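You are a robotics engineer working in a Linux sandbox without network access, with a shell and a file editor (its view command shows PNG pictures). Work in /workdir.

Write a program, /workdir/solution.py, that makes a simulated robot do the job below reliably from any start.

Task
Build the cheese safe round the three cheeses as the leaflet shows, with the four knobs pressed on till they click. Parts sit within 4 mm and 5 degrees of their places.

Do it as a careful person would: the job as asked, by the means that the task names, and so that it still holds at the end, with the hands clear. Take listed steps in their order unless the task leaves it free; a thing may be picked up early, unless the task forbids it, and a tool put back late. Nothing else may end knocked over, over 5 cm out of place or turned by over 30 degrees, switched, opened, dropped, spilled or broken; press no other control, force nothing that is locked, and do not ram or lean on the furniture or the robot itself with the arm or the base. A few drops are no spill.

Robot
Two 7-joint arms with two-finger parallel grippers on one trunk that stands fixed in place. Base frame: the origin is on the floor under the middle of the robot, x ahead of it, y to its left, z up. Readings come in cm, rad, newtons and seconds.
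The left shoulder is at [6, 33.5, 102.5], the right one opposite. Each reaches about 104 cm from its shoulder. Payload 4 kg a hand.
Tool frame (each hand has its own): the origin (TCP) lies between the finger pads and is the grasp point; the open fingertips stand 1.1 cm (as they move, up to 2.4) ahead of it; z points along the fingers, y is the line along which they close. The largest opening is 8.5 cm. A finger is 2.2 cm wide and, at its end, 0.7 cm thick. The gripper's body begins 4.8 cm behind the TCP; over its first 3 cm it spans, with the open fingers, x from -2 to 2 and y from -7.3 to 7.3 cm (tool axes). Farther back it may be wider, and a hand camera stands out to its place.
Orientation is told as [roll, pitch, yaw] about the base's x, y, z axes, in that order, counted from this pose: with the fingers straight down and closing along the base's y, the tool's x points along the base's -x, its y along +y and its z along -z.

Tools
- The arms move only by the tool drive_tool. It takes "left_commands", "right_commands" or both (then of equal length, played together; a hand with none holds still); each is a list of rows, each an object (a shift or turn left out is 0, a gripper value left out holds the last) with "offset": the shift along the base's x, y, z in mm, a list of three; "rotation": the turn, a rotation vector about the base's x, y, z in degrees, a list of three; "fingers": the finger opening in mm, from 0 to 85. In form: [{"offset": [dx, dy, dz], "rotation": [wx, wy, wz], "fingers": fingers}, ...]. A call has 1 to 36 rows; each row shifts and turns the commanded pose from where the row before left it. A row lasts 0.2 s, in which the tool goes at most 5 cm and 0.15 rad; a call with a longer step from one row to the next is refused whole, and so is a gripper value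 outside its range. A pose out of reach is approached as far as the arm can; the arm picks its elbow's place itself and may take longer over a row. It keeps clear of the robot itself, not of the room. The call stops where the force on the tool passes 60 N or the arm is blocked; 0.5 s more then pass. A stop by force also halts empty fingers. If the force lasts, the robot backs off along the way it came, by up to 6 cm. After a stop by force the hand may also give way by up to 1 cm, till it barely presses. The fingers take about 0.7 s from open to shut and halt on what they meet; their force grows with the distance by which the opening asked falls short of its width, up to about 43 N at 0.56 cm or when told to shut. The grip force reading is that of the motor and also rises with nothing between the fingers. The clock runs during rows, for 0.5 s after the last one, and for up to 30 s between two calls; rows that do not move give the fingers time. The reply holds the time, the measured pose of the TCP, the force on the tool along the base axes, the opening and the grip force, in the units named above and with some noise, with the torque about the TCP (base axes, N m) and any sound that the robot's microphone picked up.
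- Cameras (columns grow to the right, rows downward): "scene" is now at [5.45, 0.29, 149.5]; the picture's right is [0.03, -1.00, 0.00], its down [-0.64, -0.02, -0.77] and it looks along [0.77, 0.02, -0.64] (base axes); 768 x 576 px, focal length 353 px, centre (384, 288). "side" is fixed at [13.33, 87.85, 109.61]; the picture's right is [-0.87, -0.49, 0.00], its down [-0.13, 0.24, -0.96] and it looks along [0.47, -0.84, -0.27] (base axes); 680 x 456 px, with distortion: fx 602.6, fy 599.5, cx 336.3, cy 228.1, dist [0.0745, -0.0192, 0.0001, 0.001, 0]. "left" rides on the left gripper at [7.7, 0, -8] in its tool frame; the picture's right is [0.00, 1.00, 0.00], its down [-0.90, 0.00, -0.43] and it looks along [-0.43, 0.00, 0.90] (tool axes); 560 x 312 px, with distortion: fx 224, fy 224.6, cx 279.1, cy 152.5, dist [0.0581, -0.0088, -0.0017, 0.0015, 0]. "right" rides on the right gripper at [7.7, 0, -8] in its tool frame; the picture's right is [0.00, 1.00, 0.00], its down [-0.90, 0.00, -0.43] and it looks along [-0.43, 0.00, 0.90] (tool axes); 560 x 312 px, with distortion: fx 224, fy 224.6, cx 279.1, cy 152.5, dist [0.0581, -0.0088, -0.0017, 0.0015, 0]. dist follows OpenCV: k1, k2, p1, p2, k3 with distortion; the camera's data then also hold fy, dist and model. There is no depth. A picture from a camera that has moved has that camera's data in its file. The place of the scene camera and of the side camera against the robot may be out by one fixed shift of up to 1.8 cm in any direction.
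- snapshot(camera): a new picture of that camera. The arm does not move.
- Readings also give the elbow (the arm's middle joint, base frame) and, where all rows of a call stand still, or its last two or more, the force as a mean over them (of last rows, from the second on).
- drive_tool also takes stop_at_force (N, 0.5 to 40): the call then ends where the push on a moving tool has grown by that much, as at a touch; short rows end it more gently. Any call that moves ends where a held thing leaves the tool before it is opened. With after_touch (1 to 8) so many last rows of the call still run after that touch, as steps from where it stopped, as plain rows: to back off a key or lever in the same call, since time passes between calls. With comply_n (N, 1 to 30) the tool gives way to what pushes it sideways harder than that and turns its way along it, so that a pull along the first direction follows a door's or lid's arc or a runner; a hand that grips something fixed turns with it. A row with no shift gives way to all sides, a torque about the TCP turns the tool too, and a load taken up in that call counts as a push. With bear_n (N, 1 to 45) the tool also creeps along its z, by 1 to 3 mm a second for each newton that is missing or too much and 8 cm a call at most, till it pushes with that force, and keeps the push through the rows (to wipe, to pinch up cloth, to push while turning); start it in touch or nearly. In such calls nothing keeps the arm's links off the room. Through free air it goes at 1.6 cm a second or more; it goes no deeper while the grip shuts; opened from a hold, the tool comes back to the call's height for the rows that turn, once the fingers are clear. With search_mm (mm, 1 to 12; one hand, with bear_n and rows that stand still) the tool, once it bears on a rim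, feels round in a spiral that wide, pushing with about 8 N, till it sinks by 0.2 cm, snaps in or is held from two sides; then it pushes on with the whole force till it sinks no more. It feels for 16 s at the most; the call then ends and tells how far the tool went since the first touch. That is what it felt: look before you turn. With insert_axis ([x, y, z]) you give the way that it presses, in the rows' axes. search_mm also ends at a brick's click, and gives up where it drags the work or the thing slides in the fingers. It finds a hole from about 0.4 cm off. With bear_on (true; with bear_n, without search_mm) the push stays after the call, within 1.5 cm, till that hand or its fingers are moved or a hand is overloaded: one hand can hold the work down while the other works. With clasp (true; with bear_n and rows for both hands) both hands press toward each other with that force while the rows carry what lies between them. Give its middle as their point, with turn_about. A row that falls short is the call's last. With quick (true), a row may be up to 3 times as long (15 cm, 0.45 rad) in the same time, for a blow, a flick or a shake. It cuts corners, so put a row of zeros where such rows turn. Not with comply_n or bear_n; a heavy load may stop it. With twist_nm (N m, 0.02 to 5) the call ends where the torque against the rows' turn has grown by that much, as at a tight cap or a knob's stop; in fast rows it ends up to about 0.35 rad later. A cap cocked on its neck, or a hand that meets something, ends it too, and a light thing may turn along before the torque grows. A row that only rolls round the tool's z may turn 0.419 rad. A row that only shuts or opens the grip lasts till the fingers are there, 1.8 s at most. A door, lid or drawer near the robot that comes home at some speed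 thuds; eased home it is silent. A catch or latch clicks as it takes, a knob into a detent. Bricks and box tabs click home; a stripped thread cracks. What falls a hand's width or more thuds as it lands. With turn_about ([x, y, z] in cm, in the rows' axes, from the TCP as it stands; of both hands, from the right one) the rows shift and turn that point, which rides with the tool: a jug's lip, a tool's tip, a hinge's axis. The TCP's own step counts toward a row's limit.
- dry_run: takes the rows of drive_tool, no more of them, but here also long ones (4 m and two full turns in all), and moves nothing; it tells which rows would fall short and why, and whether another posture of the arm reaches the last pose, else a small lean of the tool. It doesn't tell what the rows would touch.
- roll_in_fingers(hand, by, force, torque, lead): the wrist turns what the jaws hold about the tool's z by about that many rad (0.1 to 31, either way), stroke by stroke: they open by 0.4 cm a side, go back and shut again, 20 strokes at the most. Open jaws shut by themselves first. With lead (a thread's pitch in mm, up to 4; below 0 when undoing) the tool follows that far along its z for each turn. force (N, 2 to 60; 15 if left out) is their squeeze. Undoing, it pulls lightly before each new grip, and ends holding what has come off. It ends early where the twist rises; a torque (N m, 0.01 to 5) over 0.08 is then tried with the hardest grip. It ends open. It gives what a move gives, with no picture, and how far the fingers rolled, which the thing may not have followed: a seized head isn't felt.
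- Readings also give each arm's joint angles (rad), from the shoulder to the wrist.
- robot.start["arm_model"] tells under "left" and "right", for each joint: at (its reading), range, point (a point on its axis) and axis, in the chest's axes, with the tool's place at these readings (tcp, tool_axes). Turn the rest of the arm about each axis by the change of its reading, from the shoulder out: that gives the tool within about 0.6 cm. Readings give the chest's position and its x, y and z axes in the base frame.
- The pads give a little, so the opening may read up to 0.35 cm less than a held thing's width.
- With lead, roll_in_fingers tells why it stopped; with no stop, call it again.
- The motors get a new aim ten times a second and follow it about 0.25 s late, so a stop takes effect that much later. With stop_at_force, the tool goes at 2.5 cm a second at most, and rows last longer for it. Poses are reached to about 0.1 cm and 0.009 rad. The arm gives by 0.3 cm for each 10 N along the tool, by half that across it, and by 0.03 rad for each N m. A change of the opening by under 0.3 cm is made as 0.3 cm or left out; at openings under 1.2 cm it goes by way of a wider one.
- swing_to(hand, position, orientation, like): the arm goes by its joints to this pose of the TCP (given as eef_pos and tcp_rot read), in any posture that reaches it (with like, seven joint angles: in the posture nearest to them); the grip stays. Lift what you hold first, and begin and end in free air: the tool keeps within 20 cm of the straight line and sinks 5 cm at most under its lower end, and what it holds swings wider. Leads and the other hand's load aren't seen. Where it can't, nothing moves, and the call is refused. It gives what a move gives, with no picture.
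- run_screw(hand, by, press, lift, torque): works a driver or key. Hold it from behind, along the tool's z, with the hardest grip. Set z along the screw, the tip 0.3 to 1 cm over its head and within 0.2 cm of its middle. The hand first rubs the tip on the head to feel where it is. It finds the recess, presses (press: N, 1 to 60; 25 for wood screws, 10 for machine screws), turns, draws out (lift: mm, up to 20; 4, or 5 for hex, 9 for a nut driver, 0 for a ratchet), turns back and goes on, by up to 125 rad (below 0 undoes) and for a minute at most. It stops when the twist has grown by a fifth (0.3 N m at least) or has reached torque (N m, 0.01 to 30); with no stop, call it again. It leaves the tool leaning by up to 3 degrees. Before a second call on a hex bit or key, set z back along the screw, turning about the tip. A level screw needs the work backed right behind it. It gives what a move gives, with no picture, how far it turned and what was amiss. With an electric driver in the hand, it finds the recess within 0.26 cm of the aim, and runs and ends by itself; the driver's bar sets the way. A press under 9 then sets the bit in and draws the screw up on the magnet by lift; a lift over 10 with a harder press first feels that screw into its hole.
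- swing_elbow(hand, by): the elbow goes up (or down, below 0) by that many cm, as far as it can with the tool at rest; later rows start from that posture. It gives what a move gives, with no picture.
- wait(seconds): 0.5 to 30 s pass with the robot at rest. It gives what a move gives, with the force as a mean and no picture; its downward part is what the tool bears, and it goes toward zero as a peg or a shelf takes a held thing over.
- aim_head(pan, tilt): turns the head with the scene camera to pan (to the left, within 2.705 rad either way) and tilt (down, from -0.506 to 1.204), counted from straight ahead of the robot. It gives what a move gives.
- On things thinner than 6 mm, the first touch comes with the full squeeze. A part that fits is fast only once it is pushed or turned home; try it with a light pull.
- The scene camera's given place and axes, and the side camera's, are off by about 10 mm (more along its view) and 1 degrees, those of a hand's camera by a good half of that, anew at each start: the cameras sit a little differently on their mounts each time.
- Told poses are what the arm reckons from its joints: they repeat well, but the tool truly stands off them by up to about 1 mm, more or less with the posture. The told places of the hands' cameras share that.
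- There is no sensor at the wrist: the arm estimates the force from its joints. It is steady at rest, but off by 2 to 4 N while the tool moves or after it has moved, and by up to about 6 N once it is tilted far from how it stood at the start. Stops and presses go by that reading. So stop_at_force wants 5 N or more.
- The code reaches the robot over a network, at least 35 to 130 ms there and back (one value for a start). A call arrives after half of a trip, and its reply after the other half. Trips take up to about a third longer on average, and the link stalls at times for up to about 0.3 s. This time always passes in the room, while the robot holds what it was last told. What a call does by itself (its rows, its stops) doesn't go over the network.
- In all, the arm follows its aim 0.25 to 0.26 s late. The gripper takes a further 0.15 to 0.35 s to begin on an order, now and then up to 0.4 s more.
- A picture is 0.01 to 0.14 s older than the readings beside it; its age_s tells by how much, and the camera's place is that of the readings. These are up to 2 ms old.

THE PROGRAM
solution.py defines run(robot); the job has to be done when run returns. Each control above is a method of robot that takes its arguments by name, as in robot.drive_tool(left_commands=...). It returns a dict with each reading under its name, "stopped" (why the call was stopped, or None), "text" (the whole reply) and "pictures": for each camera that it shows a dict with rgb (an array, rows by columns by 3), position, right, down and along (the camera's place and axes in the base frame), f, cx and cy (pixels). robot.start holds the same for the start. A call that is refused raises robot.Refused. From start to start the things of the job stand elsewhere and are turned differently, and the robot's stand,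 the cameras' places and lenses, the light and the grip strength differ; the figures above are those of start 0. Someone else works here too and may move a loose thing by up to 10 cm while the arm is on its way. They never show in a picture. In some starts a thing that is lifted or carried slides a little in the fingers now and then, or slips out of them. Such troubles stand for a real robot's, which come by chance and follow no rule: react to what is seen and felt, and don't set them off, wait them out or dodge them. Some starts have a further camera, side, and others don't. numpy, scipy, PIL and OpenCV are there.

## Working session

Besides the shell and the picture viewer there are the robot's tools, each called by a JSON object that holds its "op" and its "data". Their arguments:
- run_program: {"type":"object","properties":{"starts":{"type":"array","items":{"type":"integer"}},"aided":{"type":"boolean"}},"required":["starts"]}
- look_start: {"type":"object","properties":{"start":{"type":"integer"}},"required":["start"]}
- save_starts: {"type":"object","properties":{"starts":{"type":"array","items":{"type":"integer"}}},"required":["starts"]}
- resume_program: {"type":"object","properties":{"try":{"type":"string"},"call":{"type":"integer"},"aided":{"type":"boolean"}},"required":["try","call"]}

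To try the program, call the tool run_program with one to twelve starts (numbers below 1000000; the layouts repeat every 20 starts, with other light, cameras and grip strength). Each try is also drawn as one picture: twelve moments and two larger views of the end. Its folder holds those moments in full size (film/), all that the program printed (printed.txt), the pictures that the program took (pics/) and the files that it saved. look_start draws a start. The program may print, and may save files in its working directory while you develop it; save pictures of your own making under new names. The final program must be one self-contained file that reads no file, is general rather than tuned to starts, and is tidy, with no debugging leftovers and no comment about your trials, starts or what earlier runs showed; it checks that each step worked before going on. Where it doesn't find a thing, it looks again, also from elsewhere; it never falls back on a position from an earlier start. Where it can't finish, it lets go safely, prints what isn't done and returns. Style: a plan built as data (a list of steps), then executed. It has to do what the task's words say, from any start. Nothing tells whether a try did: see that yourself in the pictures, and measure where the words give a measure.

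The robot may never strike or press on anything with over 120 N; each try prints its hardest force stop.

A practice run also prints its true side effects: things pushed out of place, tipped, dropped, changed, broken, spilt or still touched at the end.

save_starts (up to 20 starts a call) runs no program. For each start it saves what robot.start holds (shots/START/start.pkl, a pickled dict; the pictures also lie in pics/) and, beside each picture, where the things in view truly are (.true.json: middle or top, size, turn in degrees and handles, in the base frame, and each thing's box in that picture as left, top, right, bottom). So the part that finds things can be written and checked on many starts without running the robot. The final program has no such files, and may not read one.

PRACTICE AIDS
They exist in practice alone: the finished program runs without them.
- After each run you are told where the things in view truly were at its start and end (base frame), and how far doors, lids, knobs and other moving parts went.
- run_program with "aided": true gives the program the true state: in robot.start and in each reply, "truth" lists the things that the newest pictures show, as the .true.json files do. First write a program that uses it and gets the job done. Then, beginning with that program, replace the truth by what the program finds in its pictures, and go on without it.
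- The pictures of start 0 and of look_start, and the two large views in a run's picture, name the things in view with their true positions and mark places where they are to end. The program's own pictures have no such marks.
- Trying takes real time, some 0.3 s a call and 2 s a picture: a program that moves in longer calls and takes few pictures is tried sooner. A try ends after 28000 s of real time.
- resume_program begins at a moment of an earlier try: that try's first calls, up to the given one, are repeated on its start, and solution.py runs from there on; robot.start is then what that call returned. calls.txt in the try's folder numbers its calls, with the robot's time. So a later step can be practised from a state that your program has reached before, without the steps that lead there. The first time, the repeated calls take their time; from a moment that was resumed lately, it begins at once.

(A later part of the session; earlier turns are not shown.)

```bash
cd /workdir; cat dev/src/f_job.py
```

```text
# ---------------------------------------------------------------- the job

CLEAR = TABLE + 17.5        # nothing of the job stands higher
SEEN = 0.42                 # the least support that counts as a sighting
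LEANS = (0, 5, 10, 15, 20, 25, 30)
ATTEMPTS = 2


@dataclass(eq=False)
class Part:
    kind: Kind
    pose: np.ndarray        # in the base frame while it is loose, in the floor's once it is built in


@dataclass
class Grasp:
    part: Part
    grip: np.ndarray        # the tool in the part's frame
    seat: np.ndarray        # the part in the floor's frame
    pitch: float            # how far the hand leans off a thin part's plane to reach it
    cost: float = 0.0
    in_hand: np.ndarray = None  # the part in the tool's frame, once it is held

    @property
    def tool(self):
        """The tool as it takes the part, which it draws upright."""
        kind = self.part.kind
        held = apply(self.part.pose, (0, 0, kind.hold))
        upright = shift(*held) @ turn(z=yaw_of(self.part.pose))
        return upright @ turn(y=self.pitch) @ shift(z=-kind.hold) @ self.grip


def attitudes(kind, about=0.0, within=180.0):
    if kind.period == 0:
        return [np.eye(4)]
    half = min(within, kind.period / 2)
    return [turn(z=about + yaw) for yaw in np.arange(-half, half, kind.yaw_step)]


class Job:
    def __init__(self, robot):
        self.link = Link(robot)
        self.arms = {side: Arm(self.link, side) for side in ("left", "right")}
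        self.floor = None
        self.loose, self.built = [], []
        self.held = None

    # ---- what is where

    def bodies(self, without=()):
        """The (shape, pose) pairs of all known parts but the floor."""
        return ([(p.kind.shape, p.pose) for p in self.loose if p not in without] +
                [(p.kind.shape, self.floor @ p.pose) for p in self.built if p not in without])

    def frame(self):
        """The built parts that sit exactly, and so tell where the safe stands."""
        return [p for p in self.built if p.kind in (POST, ROOF)]

    def missing(self, kind):
        return kind.count - sum(p.kind is kind for p in self.loose + self.built)

    def recognise(self, view, kind, centre, radius, count=1, about=0.0, within=180.0, without=()):
        """Sightings of loose parts of a kind, near the centre."""
        with view.among(self.bodies(without)):
            found = detect(view, kind.shape, (*centre[:2], TRAY), radius, attitudes(kind, about, within),
                           count, kind.wobble, kind.period == 0)
        return [seen for seen in found if seen.support > SEEN]

    def see_safe(self, view, radius=0.0, blockers=(), depth=0.03):
        """Brings the floor's pose up to date from a view, if that shows the safe."""
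        frame = self.frame()
        shape = Assembly([(FLOOR.shape, np.eye(4))] + [(p.kind.shape, p.pose) for p in frame])
        with view.among(self.bodies(frame) + list(blockers)):
            starts = [self.floor]
            if radius:
                starts += search(view, shape, self.floor[:3, 3], radius, attitudes(FLOOR, yaw_of(self.floor)), 5)
            seen = max((fit([view], shape, pose, [0.4, 0.4, depth, 0, 0, 1.5]) for pose in starts), key=lambda s: s.support)
        if seen.support > SEEN:
            self.floor = at_level(seen.pose, TABLE)
        return seen.support > SEEN

    def hints(self, kinds):
        """Where the head's camera sees parts of these kinds, the likeliest first."""
        view = View(self.link.picture("scene"))
        found = [seen for kind in kinds
                 for seen in detect(view, kind.shape, (60, 0, TABLE if kind is FLOOR else TRAY), 60,
                                    attitudes(kind), kind.count + 1, 0, kind.period == 0)]
        return [seen.pose for seen in sorted(found, key=lambda s: -s.support) if seen.support > 0.3]

    def lookouts(self, arm, places):
        """Views of the places from high up, each from several sides, then of the rest of the table."""
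        sweep = [shift(x, arm.outward * y, TABLE) for y in (5, 35) for x in (42, 62)]
        visited = []
        for place in list(places) + sweep:
            if all(apart(place, other) > 12 for other in visited):
                visited.append(place)
                for heading in (-80 * arm.outward, 0, 70 * arm.outward):
                    pose = arm.looking_at((*place[:2, 3], TRAY + 3), heading, 10, 31)
                    if arm.slack(pose) >= 0:
                        arm.travel(pose, CLEAR + 3)
                        yield arm.view(), place

    def use(self, side):
        """Sends the other arm home, out of the way."""
        for arm in self.arms.values():
            if arm.side != side and apart(arm.pose, arm.home) > 2:
                arm.travel(arm.home, CLEAR + 5)
        return self.arms.get(side)

    # ---- getting ready

    def get_ready(self):
        for arm in sorted(self.arms.values(), key=lambda arm: -arm.outward * arm.pose[1, 3]):
            arm.rise(arm.home[2, 3] - 3)
            arm.fingers(WIDE)
            arm.swing_home()
        self.link.call("aim_head", pan=0.0, tilt=0.95)

    def find_floor(self, side="right"):
        self.use(None)
        arm = self.arms[side]
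        for view, place in self.lookouts(arm, self.hints([FLOOR]) if self.floor is None else [self.floor]):
            known, self.floor = self.floor, shift(*place[:3, 3]) if self.floor is None else self.floor
            if self.see_safe(view, 20, depth=0.6):
                return
            self.floor = known
        raise Trouble("the floor was not found")

    def take_stock(self, side, kinds=PARTS):
        """Finds all loose parts of one hand's afresh."""
        self.use(None)
        kinds = [kind for kind in kinds if kind.hand == side]
        self.loose = [p for p in self.loose if p.kind not in kinds]
        kinds = [kind for kind in kinds if self.missing(kind)]
        hints = self.hints(kinds)
        near = [pose[:3, 3] for pose in hints if apart(pose, hints[0]) < 28 and apart(pose, self.floor) > 14]
        middle = [shift(*(np.min(near, 0) + np.max(near, 0)) / 2)] if near else []
        for view, place in self.lookouts(self.arms[side], middle + hints):
            for kind in kinds:
                if self.missing(kind):
                    for seen in self.recognise(view, kind, place[:3, 3], 24, kind.count):
                        if self.missing(kind) and not overlaps(kind.shape, seen.pose, self.bodies()):
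                            self.loose.append(Part(kind, seen.pose))
            if not any(self.missing(kind) for kind in kinds):
                return
        raise Trouble("not found: " + ", ".join(kind.name for kind in kinds if self.missing(kind)))

    def is_handy(self, floor, most_lean):
        """Whether the arms reach every seat on a floor that stands there."""
        def reaches(kind, seat, grip):
            low, arm = floor @ seat @ grip, self.arms[kind.hand]
            return min(arm.slack(low), arm.slack(at_level(low, CLEAR - 1.5 + grip[2, 3]))) >= 1

        return all(any(reaches(kind, seat, kind.grip(heading, lean))
                       for lean in LEANS if lean <= most_lean for heading in kind.headings)
                   for kind, seat in SEATS.values())

    def room_in_front(self):
        """How far the head's camera sees bare table in front of the floor."""
        self.use(None)
        view = View(self.link.picture("scene"))
        found = detect(view, FLOOR.shape, self.floor[:3, 3], 5, attitudes(FLOOR, yaw_of(self.floor), 10))
        if not found:
            raise Trouble("the head's camera does not show the floor")
        ways = np.arange(1.5, 20, 0.5)
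        strips = np.dstack(np.meshgrid(-9.5 - ways, np.linspace(-10, 10, 11), 0, indexing="ij"))
        tones = sample(view.tones, view.project(apply(found[0].pose, strips)))
        warmth, light = tones[..., :2].sum(2), tones[..., 2] - np.median(tones[:4, :, 2])
        other = (warmth < 0.12) | (light < -0.6) | (warmth < np.median(warmth[:4]) - 0.14) & (light < -0.15)
        return min(ways[other.any(1)], default=ways[-1])

    def draw_floor_near(self):
        """Slides the floor toward the robot, with two fingertips behind it, if the arms can't work over it."""
        arm, start, way = self.arms["right"], self.floor, 0.0
        if self.is_handy(start, 20):
            return
        room = self.room_in_front()
        while way < room - 2.5 and not self.is_handy(start @ shift(-way), 15):
            way += 0.5
        for lean in (15, 20, 25, 30, 35, 40):
            behind = start @ hand_pose((11.3, 0, 1.3), 0, lean) @ shift(z=-pad_reach(WIDE))
            if arm.slack(shift(z=4) @ behind) > 0:
                break
        arm.travel(shift(z=4) @ behind, CLEAR)
        if not arm.feel([behind], 12, 0.5):
            arm.feel([start @ shift(-way - 0.9) @ inverse(start) @ behind], 25, 0.5)
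        arm.go(start @ shift(0.6, 0, 4) @ inverse(start) @ arm.pose)
        self.floor = start @ shift(-way)
        arm.travel(arm.looking_at(self.floor[:3, 3], 0, 10, 28), CLEAR)
        if not self.see_safe(arm.view(), 12, depth=0.6):
            self.find_floor()

    def calibrate_camera(self, side):
        arm = self.use(side)
        views, poses = [], []
        for heading, lean in ((-100, 0), (-50, 20), (0, 0), (10, 30), (60, -10), (110, 10)):
            arm.travel(arm.looking_at(apply(self.floor, (0, 0, FLOOR_HEIGHT)), -heading * arm.outward, lean, 23), CLEAR + 1)
            view = arm.view()
            before = self.floor
            if not self.see_safe(view, 12, depth=0.6):
                continue
            if apart(before, self.floor) > 3:
                views, poses = [], []
            views.append(view)
            poses.append(fit([view], FLOOR.shape, self.floor, [1, 1, 1, 1, 1, 2]).pose)
        if len(views) < 4:
            raise Trouble("the floor was not seen from enough sides")
        mount, floor, unexplained = calibrate(views, FLOOR.shape, poses)
        if unexplained > 0.15:
            raise Trouble("the views of the floor disagree")
        arm.mount, self.floor = mount, at_level(floor, TABLE)

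    # ---- building a part in

    def carry_height(self, grip):
        tallest = max([TABLE + 15] + [pose[2, 3] + shape.height for shape, pose in self.bodies()])
        return tallest + 0.8 + grip[2, 3]

    def grasps(self, part, seat):
        """The ways of taking a part that the arm reaches at both ends, without the hand meeting anything."""
        kind, arm = part.kind, self.arms[part.kind.hand]
        hand = hand_points(kind.width + kind.play)
        tight = hand_points(kind.width + 0.8)
        others = self.bodies([part])

        def is_free(tool, points, margin):
            points = apply(tool, points)
            return not any(shape.holds(apply(inverse(pose), points), margin) for shape, pose in others
                           if apart(pose, tool) < 25)

        pitches = (0, 3, -3, 6, -6, 9, -9) if kind in (PANEL, DOOR) else (0,)
        options = []
        for heading, lean, again, pitch in itertools.product(kind.headings, LEANS, kind.ways, pitches):
            grip = kind.grip(heading, lean)
            grasp = Grasp(part, grip, seat @ turn(z=again), pitch)
            taking, leaving = grasp.tool, self.floor @ grasp.seat @ grip
            slack = min(arm.slack(pose) for pose in (
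                taking, shift(z=max(kind.stands, 3)) @ taking, leaving, at_level(leaving, self.carry_height(grip))))
            grasp.cost = lean / 5 + abs(pitch) + 2 * max(0, 2 - slack) + abs(heading_of(leaving) - heading_of(taking)) / 400
            if slack >= 0:
                options.append((grasp, taking, leaving))
        for margin, penalty in ((0.4, 0), (0.15, 3)):
            for grasp, taking, leaving in sorted(options, key=lambda option: option[0].cost):
                if is_free(taking, hand, margin) and is_free(leaving, tight, margin):
                    grasp.cost += penalty
                    yield grasp

    def choose(self, kind, seat):
        best = [next(self.grasps(part, seat), None) for part in self.loose if part.kind is kind]
        best = [grasp for grasp in best if grasp]
        if not best:
            raise Trouble(f"there is no way to take the {kind.name} to its place")
        return min(best, key=lambda grasp: grasp.cost + apart(grasp.part.pose, self.floor) / 100)

    def approach(self, kind, seat):
        """Goes over a part and looks, till it is where the grasp expects it."""
        arm = self.use(kind.hand)
        for _ in range(5):
            if self.missing(kind):
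                self.take_stock(kind.hand)
            grasp = self.choose(kind, seat)
            part, expected = grasp.part, grasp.tool
            arm.travel(arm.within_reach(shift(z=kind.shape.height - kind.hold + kind.bite + 4.5) @ expected), CLEAR + 2)
            found = self.recognise(arm.view(), kind, part.pose[:3, 3], 1.8, without=[part])
            if not found:
                self.loose.remove(part)
                continue
            part.pose = aligned(found[0].pose, part.pose, kind.period)
            if apart(expected, grasp.tool) < 1 and abs(wrap(heading_of(expected) - heading_of(grasp.tool))) < 10:
                return grasp
        raise Trouble(f"the {kind.name} is not where it was seen")

    def pick(self, grasp):
        kind, arm, tool = grasp.part.kind, self.arms[grasp.part.kind.hand], grasp.tool
        arm.fingers(kind.width + kind.play)
        over = shift(z=kind.shape.height - kind.hold + kind.bite + 0.6) @ tool
        arm.go(over)
        arm.settle(over, (0, 0, 2), 0.08)
        if arm.feel([tool], 12, 0.4):
            arm.go(over)
            raise Trouble(f"the fingers met something on their way to the {kind.name}")
        arm.settle(tool, (0, 0, 2), 0.06)
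        self.loose.remove(grasp.part)
        if not arm.take(kind.width, kind.squeeze):
            arm.fingers(kind.width + kind.play)
            arm.go(over)
            raise Trouble(f"the fingers missed the {kind.name}")
        self.held = grasp
        grasp.in_hand = shift(*apply(inverse(arm.pose), tool[:3, 3]) * (1, 0, 1)) @ inverse(grasp.grip)
        arm.go(shift(z=max(kind.stands, 1)) @ arm.pose, 0.8)

    def see_held(self, view, kind, in_hand):
        """The held part's pose in the tool's frame, as the view shows it; it may have slid down."""
        tool = self.arms[kind.hand].pose
        pivot = tool @ shift(z=pad_reach(kind.width) - kind.bite)
        spread = [0.2, 0.04, 0.12, 0.3, 1.0 * (kind.period > 0), 0.3 * (kind.period > 0)]
        tries = [fit([view], kind.shape, shift(z=-slide) @ tool @ in_hand, spread, pivot) for slide in (0, 0.3, 0.6, 1.0)]
        tries[0].support += 0.04
        seen = max(tries, key=lambda s: s.support)
        return inverse(tool) @ seen.pose if seen.support > 0.3 else in_hand

    def line_up(self, grasp):
        """Carries the part to the safe, and measures both in one picture."""
        kind, arm = grasp.part.kind, self.arms[grasp.part.kind.hand]
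        sure = apart(arm.pose, self.floor @ grasp.seat @ grasp.grip) < 1
        for radius in (0, 0, 3, 14, 14):
            entry = shift(z=kind.entry) @ self.floor @ grasp.seat @ grasp.grip
            toward, sideways, up = kind.glance
            side = min((1, -1), key=lambda s: apart(entry @ shift(y=s * sideways), shift(*arm.shoulder)))
            stand = hand_pose(entry[:3, 3], heading_of(entry)) @ shift(toward, side * sideways, -up)
            stand = shift(*(stand - entry)[:3, 3]) @ entry
            height = self.carry_height(inverse(grasp.in_hand))
            low = stand[2, 3] < height - 2
            arm.travel(arm.within_reach(at_level(stand, max(height, stand[2, 3])) if not (sure and low) else stand), height)
            view = arm.view()
            grasp.in_hand = self.see_held(view, kind, grasp.in_hand)
            before = self.floor
            seen = self.see_safe(view, radius, [(kind.shape, arm.pose @ grasp.in_hand)])
            if seen and (sure or not low) and apart(before, self.floor) < 0.8:
                return
            sure = seen and apart(before, self.floor) < 0.8
        raise Trouble("the safe is not where it was seen")

    def lower(self, grasp, seated):
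        """Lowers the held part till it is seated, and tells whether it got there."""
        kind, arm = grasp.part.kind, self.arms[grasp.part.kind.hand]
        over = shift(z=kind.entry + 0.5) @ seated
        arm.go(at_level(over, max(arm.pose[2, 3], over[2, 3])))
        arm.go(over, 1.5)
        arm.settle(over, grasp.in_hand[:3, 3])
        for _ in range(3):
            if arm.pose[2, 3] > seated[2, 3] + kind.entry - 0.35 and kind.entry > 1:
                arm.feel([shift(z=kind.entry - 0.6) @ seated], 7, 0.1)
                if arm.pose[2, 3] > seated[2, 3] + kind.entry - 0.35:
                    break
            arm.feel([shift(z=-0.1) @ seated], 8, 0.3 if kind.entry > 3 else 0.15)
            if arm.pose[2, 3] < seated[2, 3] + 0.3:
                return True
        arm.go(at_level(arm.pose, over[2, 3] + 0.5), 1)
        return False

    def put_in(self, grasp):
        for dx, dy in ((0, 0), (0, 0), (0.12, 0), (-0.12, 0), (0, 0.12), (0, -0.12)):
            self.line_up(grasp)
            if self.lower(grasp, self.floor @ grasp.seat @ inverse(grasp.in_hand) @ shift(dx, dy)):
                return
        raise Trouble(f"the {grasp.part.kind.name} would not go in")

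    def let_go(self, grasp):
        kind, arm = grasp.part.kind, self.arms[grasp.part.kind.hand]
        arm.fingers(kind.width + 0.8)
        self.held = None
        arm.go(shift(z=kind.shape.height - kind.hold + kind.bite + 1) @ arm.pose, 1.5)

    def inspect(self, part):
        """How far a built part stands off its seat, in cm and degrees."""
        kind, arm = part.kind, self.arms[part.kind.hand]
        arm.go(arm.within_reach(at_level(arm.pose, max(arm.pose[2, 3] + 3, CLEAR + 2))))
        arm.fingers(WIDE)
        view = arm.view()
        self.see_safe(view, 1)
        with view.among(self.bodies([part]) + [(FLOOR.shape, self.floor)]):
            seen = fit([view], kind.shape, self.floor @ part.pose, [0.3, 0.3, 0.15, 1, 1, 3 * (kind.period > 0)])
        return inverse(self.floor @ part.pose) @ seen.pose, seen.support

    def build_in(self, kind, seat):
        if self.held is None:
            self.pick(self.approach(kind, seat))
        grasp = self.held
        self.clicks_before = self.link.clicks
        self.put_in(grasp)
        self.let_go(grasp)
        part = Part(kind, grasp.seat)
        self.built.append(part)
        self.inspect(part)

    def press_home(self):
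        """Presses the newest knob with the shut fingertips till it clicks."""
        arm, knob = self.arms[KNOB.hand], self.built[-1]
        if self.link.clicks > self.clicks_before:
            return
        top = apply(self.floor @ knob.pose, (0, 0, KNOB.shape.height))
        touches = [hand_pose(top, yaw_of(self.floor), lean) @ shift(z=-pad_reach(0)) for lean in LEANS]
        touch = next((pose for pose in touches if arm.slack(shift(z=3) @ pose) > 0.5), touches[-1])
        arm.travel(shift(z=3) @ touch, touch[2, 3] + 3)
        arm.fingers(0)
        arm.go(shift(z=0.6) @ touch, 1.5)
        arm.settle(shift(z=0.6) @ touch, (0, 0, pad_reach(0)), 0.08)
        rest = arm.reading("force")[2]
        for _ in range(25):
            drift = (touch - arm.pose)[:2, 3]
            arm.drive([{"offset": [*(3 * drift), -1.5]}] * 2)
            if self.link.clicks > self.clicks_before or arm.reading("force")[2] - rest > 38 or arm.pose[2, 3] < touch[2, 3] - 0.7:
                break
        for _ in range(25):
            if arm.pose[2, 3] > touch[2, 3] + 0.3:
                break
            drift = (touch - arm.pose)[:2, 3]
            arm.drive([{"offset": [*(2 * drift), 2.5]}] * 3)
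        arm.rise(touch[2, 3] + 3)
        if self.link.clicks == self.clicks_before:
            raise Trouble("the knob did not click")

    def recover(self, trouble):
        """Brings the hands up, ready for another go."""
        if isinstance(trouble, Slipped):
            self.held = None
            self.use(None)
            self.link.picture('scene')
            raise RuntimeError('slip')
        for arm in self.arms.values():
            if not arm.grip:
                arm.rise(CLEAR + 3)
                arm.fingers(WIDE)


def aligned(pose, like, period):
    """Of the poses that look the same, the one turned most nearly like another."""
    off = yaw_of(pose) - yaw_of(like)
    return pose @ turn(z=(wrap(off, period) if period else 0) - off)


@dataclass(frozen=True)
class Step:
    what: str
    action: callable
    arguments: tuple = ()


def seat(kind, x, y, z, yaw=0.0):
    return kind, shift(x, y, z) @ turn(z=yaw)


def build(*names):
    return [Step(f"put in the {name}", Job.build_in, SEATS[name]) for name in names]


def fasten(*names):
    return [step for name in names for step in (*build(name), Step(f"click the {name} home", Job.press_home))]


POST_FOOT = FLOOR_HEIGHT - TENON
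ROOF_FOOT = POST_FOOT + POST_TOP
KNOB_FOOT = ROOF_FOOT + ROOF_THICKNESS + 0.1

# Where the leaflet shows each part, in the floor's frame.
SEATS = {"back left post": seat(POST, 7.2, 7.2, POST_FOOT, 0),
         "back right post": seat(POST, 7.2, -7.2, POST_FOOT, -90),
         "front left post": seat(POST, -7.2, 7.2, POST_FOOT, 90),
         "front right post": seat(POST, -7.2, -7.2, POST_FOOT, 180),
         "camembert": seat(CAMEMBERT, 2.4, 2.8, FLOOR_HEIGHT),
         "blue cheese wedge": seat(WEDGE, 2.4, -3.4, FLOOR_HEIGHT),
         "gouda block": seat(GOUDA, -3.4, 0, FLOOR_HEIGHT, -90),
         "left panel": seat(PANEL, 0, 7.2, FLOOR_HEIGHT, 90),
         "back panel": seat(PANEL, 7.2, 0, FLOOR_HEIGHT),
         "right panel": seat(PANEL, 0, -7.2, FLOOR_HEIGHT, 90),
         "roof": seat(ROOF, 0, 0, ROOF_FOOT),
         "door": seat(DOOR, -7.2, 0, FLOOR_HEIGHT),
         "back left knob": seat(KNOB, 7.8, 7.8, KNOB_FOOT),
         "back right knob": seat(KNOB, 7.8, -7.8, KNOB_FOOT),
         "front left knob": seat(KNOB, -7.8, 7.8, KNOB_FOOT),
         "front right knob": seat(KNOB, -7.8, -7.8, KNOB_FOOT)}

PLAN = [
    Step("move the arms aside", Job.get_ready),
    Step("find the floor", Job.find_floor),
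    Step("bring the floor within reach", Job.draw_floor_near),
    Step("calibrate the left camera", Job.calibrate_camera, ("left",)),
    Step("calibrate the right camera", Job.calibrate_camera, ("right",)),
    Step("find the posts, panels, door and knobs", Job.take_stock, ("right",)),
    *build("back left post", "back right post", "front left post", "front right post"),
    Step("find the cheeses and the roof", Job.take_stock, ("left",)),
    *build("camembert", "blue cheese wedge", "gouda block"),
    *build("left panel", "back panel", "right panel"),
    *build("roof", "door"),
    *fasten("back left knob", "back right knob", "front left knob", "front right knob"),
    Step("take the hands clear", Job.use, (None,)),
]


def run(robot):
    job = Job(robot)
    for number, step in enumerate(PLAN):
        for attempt in range(ATTEMPTS):
            try:
                step.action(job, *step.arguments)
                break
            except Trouble as trouble:
                last = trouble
                job.recover(trouble)
        else:
            print(f"Stopped: {last}. Not done: " + "; ".join(s.what for s in PLAN[number:]))
            return
    print("The cheese safe is built.")
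```

```bash
cd /workdir; cat dev/hooks.py dev/build.py dev/ed.py dev/lg.sh dev/show.py dev/lib.py dev/truth.py; ls dev
```

```text
# ======== development hooks (not part of the final program)
import pickle, time, traceback, functools, inspect as _insp
_LOG=open('log.txt','w'); _SN=[]; _ST={'n':0,'step':'','truth':None,'job':None,'t0':time.time()}
np.set_printoptions(precision=2,suppress=True,linewidth=200)
def log(*a): print(*a,file=_LOG,flush=True)
def ps(T): return '(%.2f %.2f %.2f y%.1f t%.1f)'%(*T[:3,3],yaw_of(T),tilt_of(T))
def six(T): return '[%.2f %.2f %.2f | %.1f %.1f %.1f]'%(*T[:3,3],*rotation_vector(T))
_call=Link.call
def _c(self,tool,**a):
    r=_call(self,tool,**a); _ST['n']+=1
    if 'truth' in r: _ST['truth']=r['truth']
    extra={k:v for k,v in r.items() if k not in self.robot.start and 'allow a turn' not in k and 'mean force' not in k and k!='truth'}
    h=a.get('hand') or ('left' if 'left_commands' in a else 'right')
    rows=a.get(h+'_commands',[])
    if r['stopped'] or extra or (tool=='drive_tool' and 'click' in _ST['step'] and r[h+'_force'][2]>6) or 'stop_at_force' in a or 'bear_n' in a or (rows and 'fingers' in rows[0] and rows[0]['fingers']<84):
        log('    #%d'%_ST['n'],'t%.0f'%r['clock'],h[0],{k:v for k,v in a.items() if 'commands' not in k} or rows[0].get('fingers',''),r[h+'_eef_pos'],'F',r[h+'_force'],'w',r[h+'_width'],r[h+'_grip_force'],str(r['stopped'] or '')[:150],str(extra or '')[:260])
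    return r
Link.call=_c
def _p(self,camera):
    self.call('wait',seconds=0.5); r=self.robot.snapshot(camera=camera); _ST['n']+=1
    p=r['pictures'][camera]; q=dict(p); job=_ST['job']
    q.update(cam=camera,name=_ST['step'],truth=r.get('truth'),last={k:v for k,v in self.readings.items() if k not in('pictures','truth','text')},
             mount=job.arms[camera].mount if camera in job.arms else np.eye(4),floor=job.floor,call=_ST['n'],
             loose=[(x.kind.name,x.pose) for x in job.loose],built=[(x.kind.name,x.pose) for x in job.built])
    _SN.append(q); _ST['pic']=len(_SN)-1
    if r.get('truth'): _ST['truth']=r['truth']
    return p
Link.picture=_p
_fit=fit
def fit(*a,**k):
    s=_fit(*a,**k); _ST.setdefault('fits',[]).append(s); return s
def _wrap(cls,name,after):
    f=getattr(cls,name)
    @functools.wraps(f)
    def g(self,*a,**k):
        _ST['fits']=[]; r=f(self,*a,**k); after(self,r,*a,**k); return r
    setattr(cls,name,g)
def _sup(): return ' '.join('%.2f'%s.support for s in sorted(_ST['fits'],key=lambda s:-s.support)[:5])
def _tr(name): return [(t['centre'],t['yaw'],t['tilt']) for t in (_ST['truth'] or []) if name in t['name']]
_wrap(Job,'recognise',lambda s,r,view,kind,*a,**k: log('  p%d'%_ST['pic'],'recognise',kind.name,[ps(x.pose)+'%.2f'%x.support for x in r],'|',_sup()))
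_wrap(Job,'see_safe',lambda s,r,*a,**k: log('  p%d'%_ST['pic'],'safe',r,ps(s.floor),_sup(),_tr('floor')))
def _held(s,r,view,kind,ih,*a,**k):
    _SN[-1]['held']=(kind.name,ih,r); log('  p%d'%_ST['pic'],'held',six(inverse(ih)@r),' '.join('%.2f'%x.support for x in _ST['fits']))
_wrap(Job,'see_held',_held)
_wrap(Job,'choose',lambda s,r,*a: log('  choose',ps(r.part.pose),'pick h%.0f lean %.0f pitch %.0f -> h%.0f cost %.1f'%(heading_of(r.tool),tilt_of(r.grip),r.pitch,heading_of(s.floor@r.seat@r.grip),r.cost)))
_wrap(Job,'inspect',lambda s,r,part,*a: log('  p%d'%_ST['pic'],'inspect',six(r[0]),'%.2f'%r[1],_tr(part.kind.name)))
_wrap(Job,'hints',lambda s,r,*a: log('  p%d'%_ST['pic'],'hints',[x[:2,3].round(0).tolist() for x in r[:8]]))
_set=Arm.settle
def _s(self,goal,point,*a):
    n=_ST['n']; _set(self,goal,point,*a); log('    settle',_ST['n']-n,(apply(self.pose,point)-apply(goal,point)),'J',np.round(self.reading('joint angles'),1))
Arm.settle=_s
_cal=calibrate
def calibrate(*a):
    r=_cal(*a); log('  calibrate',six(r[0]),ps(r[1]),'%.3f'%r[2]); return r
_init=Job.__init__
_STATES=[]
def _i(self,robot):
    st=_ST.get('resume')
    if st: robot.start['arm_model']=st['model']
    _init(self,robot); _ST['job']=self
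    if st:
        K={k.name:k for k in PARTS}; _ST['n']=st['n']; self.floor=st['floor']
        self.loose=[Part(K[n],T) for n,T in st['loose']]; self.built=[Part(K[n],T) for n,T in st['built']]
        self.loose=[p for p in self.loose if p.kind.name not in _ST.get('forget',())]
        for h in self.arms: self.arms[h].mount=st['mount'][h]
        PLAN[:]=PLAN[[s.what for s in PLAN].index(st['what']):]
Job.__init__=_i
def _step(st):
    def act(job,*a):
        _STATES.append(dict(what=st.what,n=_ST['n'],floor=job.floor,loose=[(x.kind.name,x.pose) for x in job.loose],built=[(x.kind.name,x.pose) for x in job.built],mount={h:a.mount for h,a in job.arms.items()},model=job.link.robot.start['arm_model']))
        _ST['step']=st.what; log('== %s  (call %d, %.0f s real)'%(st.what,_ST['n'],time.time()-_ST['t0']))
        try: return getattr(Job,st.action.__name__)(job,*a)
        except Trouble as e: log('  TROUBLE',repr(e)); raise
    return Step(st.what,act,st.arguments)
PLAN=[_step(s) for s in PLAN]
_run=run
def run(robot):
    try: _run(robot)
    except Exception as e: log(traceback.format_exc()); print('EXC',repr(e),_ST['step'])
    finally: pickle.dump(_SN,open('snaps.pkl','wb')); pickle.dump(_STATES,open('states.pkl','wb')); log('calls',_ST['n'],'real %.0f'%(time.time()-_ST['t0']))
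"""build.py [final] [resume RUN STEP] [extra.py ...]"""
import glob,sys,pickle,base64
args=sys.argv[1:]
s='\n\n'.join(open(f).read().strip('\n')+'\n' for f in sorted(glob.glob('/workdir/dev/src/*.py')))
if 'final' not in args:
    s+=open('/workdir/dev/hooks.py').read()
    if 'resume' in args:
        k=args.index('resume'); run,step=args[k+1:k+3]; del args[k:k+3]
        folder=sorted(glob.glob(f'/workdir/runs/{run}*'))[0]
        st=[x for x in pickle.load(open(folder+'/states.pkl','rb')) if step in x['what']][0]
        print(folder.split('/')[-1],'call',st['n'],st['what'])
        s+='\n_ST["resume"]=pickle.loads(__import__("base64").b64decode(%r))\n'%base64.b64encode(pickle.dumps(st))
    for f in args: s+='\n'+open(f).read()
open('/workdir/solution.py','w').write(s); compile(s,'solution.py','exec'); print(len(s.splitlines()),'lines')
def sub(p,*pairs):
    p='/workdir/dev/'+p if not p.startswith('/') else p
    s=open(p).read()
    for a,b in pairs:
        assert s.count(a)==1,(p,a,s.count(a))
        s=s.replace(a,b)
    open(p,'w').write(s)
#!/bin/bash
# lg.sh RUN [from-step] [to-step]
f=$(ls -d /workdir/runs/$1*|head -1)/log.txt
awk -v a="$2" -v b="$3" 'BEGIN{p=(a=="")} /^==/{ if(a!=""&&index($0,a))p=1; else if(b!=""&&index($0,b))p=0 } p' $f | sed -e 's/ \[(\[.*$//' -e "s/{'stop_at_force': \([0-9.]*\)}/S\1/" | cut -c1-${W:-210}
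import sys; sys.path.insert(0,'/workdir/dev')
from mont import *
run=sys.argv[1]; ks=eval(sys.argv[2]); sc=float(sys.argv[3]) if len(sys.argv)>3 else 1.7
cols=int(sys.argv[4]) if len(sys.argv)>4 else 2
import glob
S=pickle.load(open(glob.glob(f'/workdir/runs/{run}*/snaps.pkl')[0],'rb'))
ims=[]
for k in ks:
    p=S[k]; i=p['rgb'][:,:,::-1]
    if i.shape[0]==312: i=i[::-1,::-1]
    i=cv2.resize(i.copy(),None,fx=sc,fy=sc,interpolation=cv2.INTER_CUBIC)
    cv2.putText(i,f"{k} {p.get('name')}",(5,20),0,.6,(0,255,255),1); ims.append(i)
mont(ims,cols,'/workdir/view/a.png')
import glob, pickle, sys, os
for f in sorted(glob.glob('/workdir/dev/src/*.py')): exec(compile(open(f).read(),f,'exec'))
sys.path.insert(0,'/workdir/dev')
from mont import mont
np.set_printoptions(precision=3,suppress=True,linewidth=200)
def load(run): return pickle.load(open(sorted(glob.glob(f'/workdir/runs/{run}*/snaps.pkl'))[0],'rb'))
def TT(truth,name): return [t for t in truth if name in t['name']]
def toolpose(p):
    h=p['cam']; T=shift(*p['last'][h+'_eef_pos']); T[:3,:3]=Rotation.from_euler('xyz',p['last'][h+'_tcp_rot']).as_matrix()@np.diag([-1.,1,-1]); return T
def tpose(t,dyaw=90): return shift(*t['centre'][:2],t['foot_top_z'][0])@turn(z=t['yaw']+dyaw)
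def overlay(v,items,sc=2,crop=None,pad=25,flip=True,label=None):
    im=v.image[:,:,::-1].clip(0,255).astype(np.uint8); px=[v.edges(s,T)[1] for s,T in items]; o=np.zeros(2)
    if crop:
        a=np.concatenate(px) if sum(map(len,px)) else v.size[None]/2; c=(a.min(0)+a.max(0))/2 if crop is True or len(crop)==2 else np.array(crop[2:]); wh=(a.max(0)-a.min(0)+2*pad) if crop is True else np.array(crop[:2])
        wh=np.minimum(wh,v.size).astype(int); o=np.clip(c-wh/2,0,v.size-wh).astype(int); im=im[o[1]:o[1]+wh[1],o[0]:o[0]+wh[0]]
    im=cv2.resize(im,None,fx=sc,fy=sc,interpolation=cv2.INTER_CUBIC)
    for k,a in enumerate(px):
        for q in a: cv2.circle(im,tuple((((q-o+.5)*sc-.5)*16).astype(int).tolist()),20,[(0,255,0),(255,255,0),(255,0,255),(0,0,255)][k%4],-1,cv2.LINE_AA,4)
    if flip and v.size[1]==312: im=im[::-1,::-1].copy()
    if label is not None: cv2.putText(im,str(label),(5,18),0,.55,(0,255,255),1)
    return im
NAMES={'floor':'floor','post':'post','panel':'panel','door':'door','knob':'knob','roof':'roof','camembert':'camembert','wedge':'wedge','gouda':'gouda'}
def truthposes(T):
    out=[]
    for k in NAMES:
        for t in TT(T,k):
            P=tpose(t,0 if k in('post','wedge','gouda','camembert') else 90)
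            if k=='door' and t['tilt']==3: P=P@shift(-.35)@turn(y=3)
            out.append((k,P))
    return out
SHAPES={k.name:k.shape for k in PARTS+(FLOOR,)}
KINDS={k.name:k for k in PARTS+(FLOOR,)}
import json, pickle, numpy as np
def truth(s):
    st=pickle.load(open(f'/workdir/shots/{s}/start.pkl','rb')); T={}
    for c in st['pictures']:
        for t in json.load(open(f'/workdir/shots/{s}/pics/000_{c}.true.json'))['things']:
            T[(t['name'],tuple(t['centre']))]=t
    return st,list(T.values())
def TT(truth,name): return [t for t in truth if name in t['name']]
base.py
base2.py
base3.py
build.py
cam.py
dims.py
e1.py
e15.py
e2.py
e3.py
e4.py
e5.py
e6.py
e7.py
e8.py
e9.py
ed.py
hooks.py
leaf.py
leaf2.py
leaf3.py
lg.sh
lib.py
mont.py
mount31.pkl
reach.py
show.py
src
t1.py
t2.py
t3.py
t4.py
t5.py
t6.py
t7.py
t8.py
t9.py
truth.py
x.py
```

```bash
cd /workdir; for s in 0 3 10; do echo "--- $s"; W=260 dev/lg.sh 024_start$s "camembert" | grep -v settle | head -70; done
```

```text
--- 0
== put in the camembert  (call 214, 177 s real)
  choose (57.22 48.21 74.34 y-0.0 t0.0) pick h-0 lean 0 pitch 0 -> h-14 cost 0.0
  p38 recognise camembert ['(57.25 48.13 74.48 y-0.0 t0.0)0.64'] | 0.64 0.29 0.23 0.20 0.18
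    #219 t348 l 71.3 [57.27, 48.25, 83.41] F [-1.2, -1.1, 0.7] w 7.13 0.1  
    #221 t350 l S12 [57.32, 48.12, 77.26] F [-0.8, -1.7, 1.2] w 7.13 0.1  
    #223 t352 l 50.60000000000001 [57.29, 48.13, 77.38] F [-0.8, -0.8, 2.0] w 5.11 3.7  
  p39 held [-0.07 -0.09 -0.11 | -0.1 0.0 0.0] 0.85 0.81 0.57 0.41
  p39 safe True (56.53 5.85 74.00 y-14.5 t0.0) 0.77
  p40 held [0.01 0.04 -0.01 | 0.2 -0.0 -0.0] 0.91 0.87 0.60 0.35
  p40 safe True (56.53 5.86 74.00 y-14.5 t0.0) 0.72
    #238 t369 l S8 [59.72, 7.97, 79.61] F [-1.4, 0.9, 3.5] w 5.17 3.5  
    #239 t370 l 61.3 [59.69, 7.97, 79.38] F [-1.6, 1.2, 1.1] w 6.12 0.0  
  p41 safe True (56.54 5.87 74.00 y-14.4 t0.0) 0.77 0.77 0.26 0.26 0.24
  p41 inspect [0.06 -0.02 -0.03 | 0.2 0.1 -0.0] 0.95
== put in the blue cheese wedge  (call 244, 196 s real)
  choose (55.68 40.50 74.39 y-11.3 t0.0) pick h-101 lean 0 pitch 0 -> h-104 cost 0.0
  p42 recognise wedge ['(55.63 40.53 74.38 y-12.3 t0.0)0.77'] | 0.77 0.43 0.38 0.34 0.34
    #249 t384 l 70.19999999999999 [55.7, 40.38, 84.01] F [-2.2, -0.4, 0.5] w 7.0 0.1  
    #251 t387 l S12 [55.64, 40.57, 77.14] F [1.6, -1.6, 1.5] w 7.0 0.1  
    #252 t390 l 50.5 [55.65, 40.56, 77.18] F [1.8, -2.2, 1.1] w 5.8 1.8 stopped in row 1 (left hand): the held thing left the tool; the commanded pose is now the measured one {'stopped in row 1 (left hand)': 'the held thing left the tool; the commanded pose is
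    #254 t392 l 70.19999999999999 [55.65, 40.57, 77.22] F [1.8, -2.2, 1.2] w 7.04 0.0  
  TROUBLE Trouble('the fingers missed the wedge')
== put in the blue cheese wedge  (call 258, 205 s real)
  p43 hints [[54.0, 34.0], [71.0, 38.0], [55.0, 40.0], [80.0, -26.0], [109.0, 25.0]]
  p44 recognise roof ['(71.08 37.81 74.40 y-11.9 t0.0)0.88'] | 0.88 0.68 0.67 0.66 0.41
  p44 recognise gouda ['(54.19 33.79 74.39 y168.3 t0.0)0.95'] | 0.95 0.67 0.38 0.30 0.30
  p44 recognise wedge ['(55.60 40.51 74.37 y-12.2 t0.0)0.67'] | 0.67 0.31 0.28 0.25 0.24
  choose (55.60 40.51 74.37 y-12.2 t0.0) pick h-102 lean 0 pitch 0 -> h-104 cost 0.0
  p45 recognise wedge ['(55.60 40.54 74.39 y-12.2 t0.0)0.78'] | 0.78 0.45 0.39 0.33 0.33
    #270 t420 l 70.19999999999999 [55.61, 40.57, 83.97] F [-0.1, 0.6, 0.3] w 7.04 0.1  
    #273 t424 l S12 [55.56, 40.47, 77.18] F [-1.6, -3.4, 1.0] w 7.04 0.0  
    #275 t427 l 50.5 [55.54, 40.49, 77.35] F [-0.1, -2.3, 0.7] w 5.17 4.0  
  p46 held [0.00 0.04 0.01 | 0.4 -0.2 0.3] 0.71 0.69 0.24 0.20
  p46 safe True (56.52 5.84 74.00 y-14.3 t0.0) 0.78
  p47 held [-0.01 -0.01 0.02 | 0.3 0.1 -0.1] 0.69 0.63 0.27 0.21
  p47 safe True (56.51 5.85 74.00 y-14.3 t0.0) 0.72
    #287 t441 l S8 [58.0, 2.01, 79.53] F [-1.5, -2.8, 2.4] w 5.17 4.5  
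    #288 t442 l 60.199999999999996 [57.99, 2.0, 79.43] F [-1.3, -3.0, 2.0] w 6.05 0.2  
  p48 safe True (56.53 5.86 74.00 y-14.3 t0.0) 0.71 0.71 0.33 0.31 0.27
  p48 inspect [-0.01 0.03 0.06 | 0.5 -0.8 0.4] 0.84
== put in the gouda block  (call 293, 234 s real)
  choose (54.19 33.79 74.39 y168.3 t0.0) pick h-12 lean 0 pitch 0 -> h76 cost 0.2
  p49 recognise gouda ['(54.19 33.73 74.40 y168.2 t0.0)0.85'] | 0.85 0.60 0.27 0.27 0.25
    #298 t455 l 46.0 [54.2, 33.74, 83.81] F [-0.1, -1.6, -1.2] w 4.64 0.0  
    #300 t458 l S12 [54.25, 33.76, 77.55] F [-1.1, -2.9, 1.1] w 4.64 0.2  
    #302 t460 l 25.999999999999996 [54.16, 33.74, 77.61] F [-0.9, -2.2, 0.7] w 2.92 0.0 stopped in row 1 (left hand): the held thing left the tool; the commanded pose is now the measured one {'stopped in row 1 (left hand)': 'the held thing left the tool; the c
    #304 t463 l 46.0 [54.16, 33.74, 77.62] F [-1.0, -2.3, 0.6] w 4.64 0.1  
  TROUBLE Trouble('the fingers missed the gouda')
== put in the gouda block  (call 308, 242 s real)
  p50 hints [[71.0, 38.0], [54.0, 34.0], [95.0, 17.0]]
  p51 recognise roof ['(71.09 37.79 74.42 y-12.0 t0.0)0.86'] | 0.86 0.66 0.65 0.65 0.41
  p51 recognise gouda ['(54.21 33.84 74.35 y168.5 t0.0)0.68'] | 0.68 0.48 0.33 0.28 0.24
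  choose (54.21 33.84 74.35 y168.5 t0.0) pick h-12 lean 0 pitch 0 -> h76 cost 0.2
  p52 recognise gouda ['(54.24 33.82 74.46 y168.6 t0.0)0.62'] | 0.62 0.44 0.32 0.32 0.25
    #320 t489 l 46.0 [54.29, 33.84, 83.71] F [-1.1, -0.4, 1.1] w 4.64 0.1  
    #322 t491 l S12 [54.19, 33.85, 77.71] F [-0.6, -0.4, 2.8] w 4.64 0.1  
    #323 t493 l 25.999999999999996 [54.17, 33.85, 77.69] F [-0.7, -0.3, 2.4] w 2.65 0.0  
    #325 t495 l 46.0 [54.17, 33.85, 77.69] F [-0.8, -0.3, 2.5] w 4.64 0.1  
  TROUBLE Trouble('the fingers missed the gouda')
calls 329 real 262
--- 3
== put in the camembert  (call 213, 175 s real)
  choose (40.19 35.53 74.38 y-0.0 t0.0) pick h-135 lean 0 pitch 0 -> h-131 cost 0.0
  p35 recognise camembert ['(40.28 35.70 74.25 y-0.0 t0.0)0.74'] | 0.74 0.35 0.28 0.27 0.16
    #218 t316 l 71.3 [40.1, 35.43, 83.43] F [0.3, 1.8, -1.4] w 7.12 0.1  
    #220 t319 l S12 [40.31, 35.66, 77.08] F [-0.8, 1.7, -0.3] w 7.12 0.0  
    #221 t320 l 50.60000000000001 [40.31, 35.67, 77.14] F [0.6, 0.2, 0.3] w 5.17 3.8  
  p36 held [-0.08 0.10 0.10 | -0.0 -0.0 -0.0] 0.85 0.80 0.37 0.30
  p36 safe True (52.12 -6.64 74.00 y3.7 t0.0) 0.57
  p37 held [-0.01 0.01 -0.01 | -0.1 -0.1 0.0] 0.85 0.80 0.53 0.32
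  p37 safe True (52.01 -6.54 74.00 y3.5 t0.0) 0.58
    #233 t334 l S8 [54.3, -3.72, 79.36] F [-2.2, 0.5, -0.1] w 5.17 4.2  
    #234 t335 l 61.3 [54.28, -3.71, 79.23] F [0.2, 1.7, -0.3] w 6.12 0.0  
  p38 safe True (52.14 -6.47 74.00 y4.5 t0.0) 0.81 0.54 0.38 0.34 0.25
  p38 inspect [-0.20 -0.15 -0.07 | -0.1 -0.3 0.0] 0.97
== put in the blue cheese wedge  (call 239, 190 s real)
  choose (39.36 27.79 74.44 y-6.2 t0.0) pick h84 lean 0 pitch 0 -> h95 cost 0.0
  p39 recognise wedge ['(39.35 27.85 74.47 y-6.5 t0.0)0.75'] | 0.75 0.41 0.40 0.39 0.36
    #244 t350 l 70.19999999999999 [39.35, 27.85, 84.07] F [0.3, 1.3, 1.1] w 7.04 0.1  
    #246 t353 l S12 [39.27, 27.82, 77.34] F [0.6, 0.8, 0.8] w 7.04 0.1  
    #248 t356 l 50.5 [39.38, 27.83, 77.33] F [0.6, 1.6, 1.3] w 5.17 4.1  
  p40 held [-0.03 -0.02 -0.06 | 0.0 -0.0 -0.1] 0.75 0.75 0.30 0.26
  p40 safe True (52.14 -6.48 74.00 y4.6 t0.0) 0.79
  p41 held [0.01 0.01 0.01 | 0.1 -0.1 -0.1] 0.78 0.53 0.33 0.20
  p41 safe True (52.18 -6.54 74.00 y4.5 t0.0) 0.86
    #262 t371 l S8 [54.82, -9.74, 79.52] F [0.1, 2.0, 2.4] w 5.17 4.1  
    #263 t372 l 60.199999999999996 [54.83, -9.66, 79.42] F [-0.5, 0.3, 0.0] w 6.04 0.1  
  p42 safe True (52.13 -6.46 74.00 y4.6 t0.0) 0.75 0.46 0.31 0.30 0.26
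  p42 inspect [-0.06 -0.03 0.12 | -0.1 0.1 0.2] 0.88
== put in the gouda block  (call 268, 211 s real)
  choose (38.50 20.93 74.36 y173.7 t0.0) pick h-6 lean 0 pitch 0 -> h95 cost 0.3
  p43 recognise gouda ['(38.53 20.98 74.41 y173.6 t0.0)0.88'] | 0.88 0.62 0.29 0.29 0.25
    #273 t385 l 46.0 [38.52, 20.86, 83.72] F [0.4, 1.6, -0.6] w 4.64 0.0  
    #275 t388 l S12 [38.45, 21.03, 77.6] F [0.1, 0.8, -0.6] w 4.64 0.0  
    #277 t391 l 25.999999999999996 [38.52, 21.03, 77.61] F [1.1, 0.8, 0.7] w 2.57 0.0 stopped in row 1 (left hand): the held thing left the tool; the commanded pose is now the measured one {'stopped in row 1 (left hand)': 'the held thing left the tool; the com
    #279 t393 l 46.0 [38.52, 21.03, 77.61] F [1.1, 0.9, 0.6] w 4.67 0.1  
  TROUBLE Trouble('the fingers missed the gouda')
== put in the gouda block  (call 283, 219 s real)
  p44 hints [[39.0, 23.0], [56.0, 29.0], [94.0, 14.0]]
  p45 recognise roof ['(54.96 26.49 74.40 y-6.6 t0.0)0.92'] | 0.92 0.73 0.71 0.71 0.42
  p45 recognise gouda ['(38.49 20.88 74.39 y173.9 t0.0)0.72'] | 0.72 0.51 0.35 0.25 0.24
  choose (38.49 20.88 74.39 y173.9 t0.0) pick h-6 lean 0 pitch 0 -> h95 cost 0.3
  p46 recognise gouda ['(38.55 20.97 74.42 y172.7 t0.0)0.66'] | 0.66 0.47 0.33 0.33 0.27
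    #295 t417 l 46.0 [38.45, 20.87, 83.76] F [0.7, 0.0, -0.1] w 4.64 0.1  
    #297 t420 l S12 [38.58, 21.02, 77.65] F [-1.6, 1.6, 1.7] w 4.64 0.0  
    #299 t422 l 25.999999999999996 [38.54, 20.99, 77.55] F [-0.8, 2.0, -0.2] w 2.64 0.0  
    #301 t424 l 46.0 [38.55, 20.98, 77.55] F [-0.8, 2.0, -0.4] w 4.64 0.1  
  TROUBLE Trouble('the fingers missed the gouda')
calls 305 real 236
--- 10
== put in the camembert  (call 207, 170 s real)
  choose (39.00 45.43 74.38 y-0.0 t0.0) pick h-0 lean 0 pitch 0 -> h2 cost 0.0
  p35 recognise camembert ['(38.98 45.20 74.42 y-0.0 t0.0)0.82'] | 0.82 0.27 0.27 0.26 0.23
    #212 t303 l 71.3 [38.99, 45.38, 83.44] F [-0.4, 0.0, -0.6] w 7.1 0.1  
    #214 t306 l S12 [38.97, 45.2, 77.29] F [-0.4, 0.3, 0.5] w 7.1 0.0  
    #215 t307 l 50.60000000000001 [38.96, 45.2, 77.29] F [-0.5, 0.3, 0.9] w 5.15 4.0  
  p36 held [-0.11 -0.08 -0.17 | 0.1 -0.0 -0.0] 0.91 0.88 0.52 0.40
  p36 safe True (53.66 5.75 74.00 y1.0 t0.0) 0.80
  p37 held [0.04 -0.00 0.07 | 0.2 0.0 -0.0] 0.86 0.82 0.44 0.29
  p37 safe True (53.65 5.72 74.00 y1.0 t0.0) 0.73
    #229 t322 l S8 [56.06, 8.67, 79.5] F [-1.0, 0.2, 1.4] w 5.15 4.1  
    #230 t323 l 61.3 [56.06, 8.67, 79.49] F [-0.8, 0.1, 1.2] w 6.11 0.0  
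  p38 safe True (53.66 5.74 74.00 y1.1 t0.0) 0.78 0.78 0.33 0.31 0.29
  p38 inspect [0.05 0.08 -0.11 | 0.1 0.1 -0.0] 0.93
== put in the blue cheese wedge  (call 235, 185 s real)
  choose (38.99 37.60 74.37 y-0.2 t0.0) pick h90 lean 0 pitch 0 -> h91 cost 0.0
  p39 recognise wedge ['(38.96 37.40 74.38 y-0.7 t0.0)0.76'] | 0.76 0.39 0.37 0.36 0.36
    #240 t334 l 70.19999999999999 [39.02, 37.55, 84.0] F [-0.7, 0.2, 0.5] w 7.04 0.1  
    #242 t337 l S12 [38.99, 37.39, 77.25] F [-0.2, 0.0, 0.5] w 7.04 0.0  
    #243 t338 l 50.5 [38.97, 37.39, 77.24] F [-0.9, 0.1, 1.1] w 5.15 4.6  
  p40 held [-0.00 -0.06 -0.04 | 0.7 0.0 0.1] 0.76 0.59 0.32 0.24
  p40 safe True (53.74 5.74 74.00 y1.1 t0.0) 0.78
  p41 held [0.02 -0.02 -0.03 | 0.4 0.0 -0.1] 0.76 0.73 0.25 0.23
  p41 safe True (53.75 5.70 74.00 y1.0 t0.0) 0.82
    #257 t354 l S8 [56.24, 2.52, 79.45] F [-0.1, 0.4, 1.3] w 5.15 4.3  
    #258 t355 l 60.199999999999996 [56.25, 2.52, 79.45] F [0.0, 0.3, 1.3] w 6.05 0.1  
  p42 safe True (53.71 5.69 74.00 y1.0 t0.0) 0.71 0.71 0.38 0.32 0.26
  p42 inspect [0.14 0.20 0.02 | 0.0 -0.5 0.6] 0.82
== put in the gouda block  (call 263, 204 s real)
  choose (38.89 30.72 74.34 y-179.6 t0.0) pick h0 lean 0 pitch 0 -> h91 cost 0.2
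  p43 recognise gouda ['(38.99 30.54 74.35 y179.4 t0.0)0.89'] | 0.89 0.63 0.30 0.30 0.26
    #268 t368 l 46.0 [38.9, 30.62, 83.74] F [-0.8, -0.1, 0.5] w 4.64 0.1  
    #270 t371 l S12 [38.97, 30.67, 77.49] F [-0.7, -0.1, 0.8] w 4.64 0.0  
    #272 t374 l 25.999999999999996 [38.95, 30.5, 77.54] F [-0.5, 0.2, 1.2] w 2.82 1.2 stopped in row 1 (left hand): the held thing left the tool; the commanded pose is now the measured one {'stopped in row 1 (left hand)': 'the held thing left the tool; the com
    #274 t376 l 46.0 [38.95, 30.5, 77.54] F [-0.5, 0.3, 1.1] w 4.54 0.0  
  TROUBLE Trouble('the fingers missed the gouda')
== put in the gouda block  (call 278, 213 s real)
  p44 hints [[40.0, 31.0], [56.0, 38.0], [87.0, 17.0]]
  p45 recognise roof ['(54.69 37.98 74.42 y-0.5 t0.0)0.82'] | 0.82 0.65 0.65 0.64 0.47
  p45 recognise gouda ['(38.90 30.51 74.33 y178.8 t0.0)0.66'] | 0.66 0.47 0.31 0.31 0.26
  choose (38.90 30.51 74.33 y178.8 t0.0) pick h-1 lean 0 pitch 0 -> h91 cost 0.2
  p46 recognise gouda ['(39.03 30.29 74.44 y178.5 t0.0)0.65'] | 0.65 0.46 0.37 0.37 0.32
    #290 t400 l 46.0 [38.9, 30.58, 83.76] F [-0.7, 0.0, 0.4] w 4.64 0.1  
    #292 t402 l S12 [39.04, 30.28, 77.59] F [-1.3, 0.0, 2.0] w 4.64 0.0  
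    #293 t404 l 25.999999999999996 [39.04, 30.35, 77.6] F [-1.0, -1.2, 0.9] w 2.62 0.0  
    #295 t406 l 46.0 [39.04, 30.34, 77.6] F [-1.0, -1.2, 0.9] w 4.64 0.1  
  TROUBLE Trouble('the fingers missed the gouda')
calls 299 real 230
```

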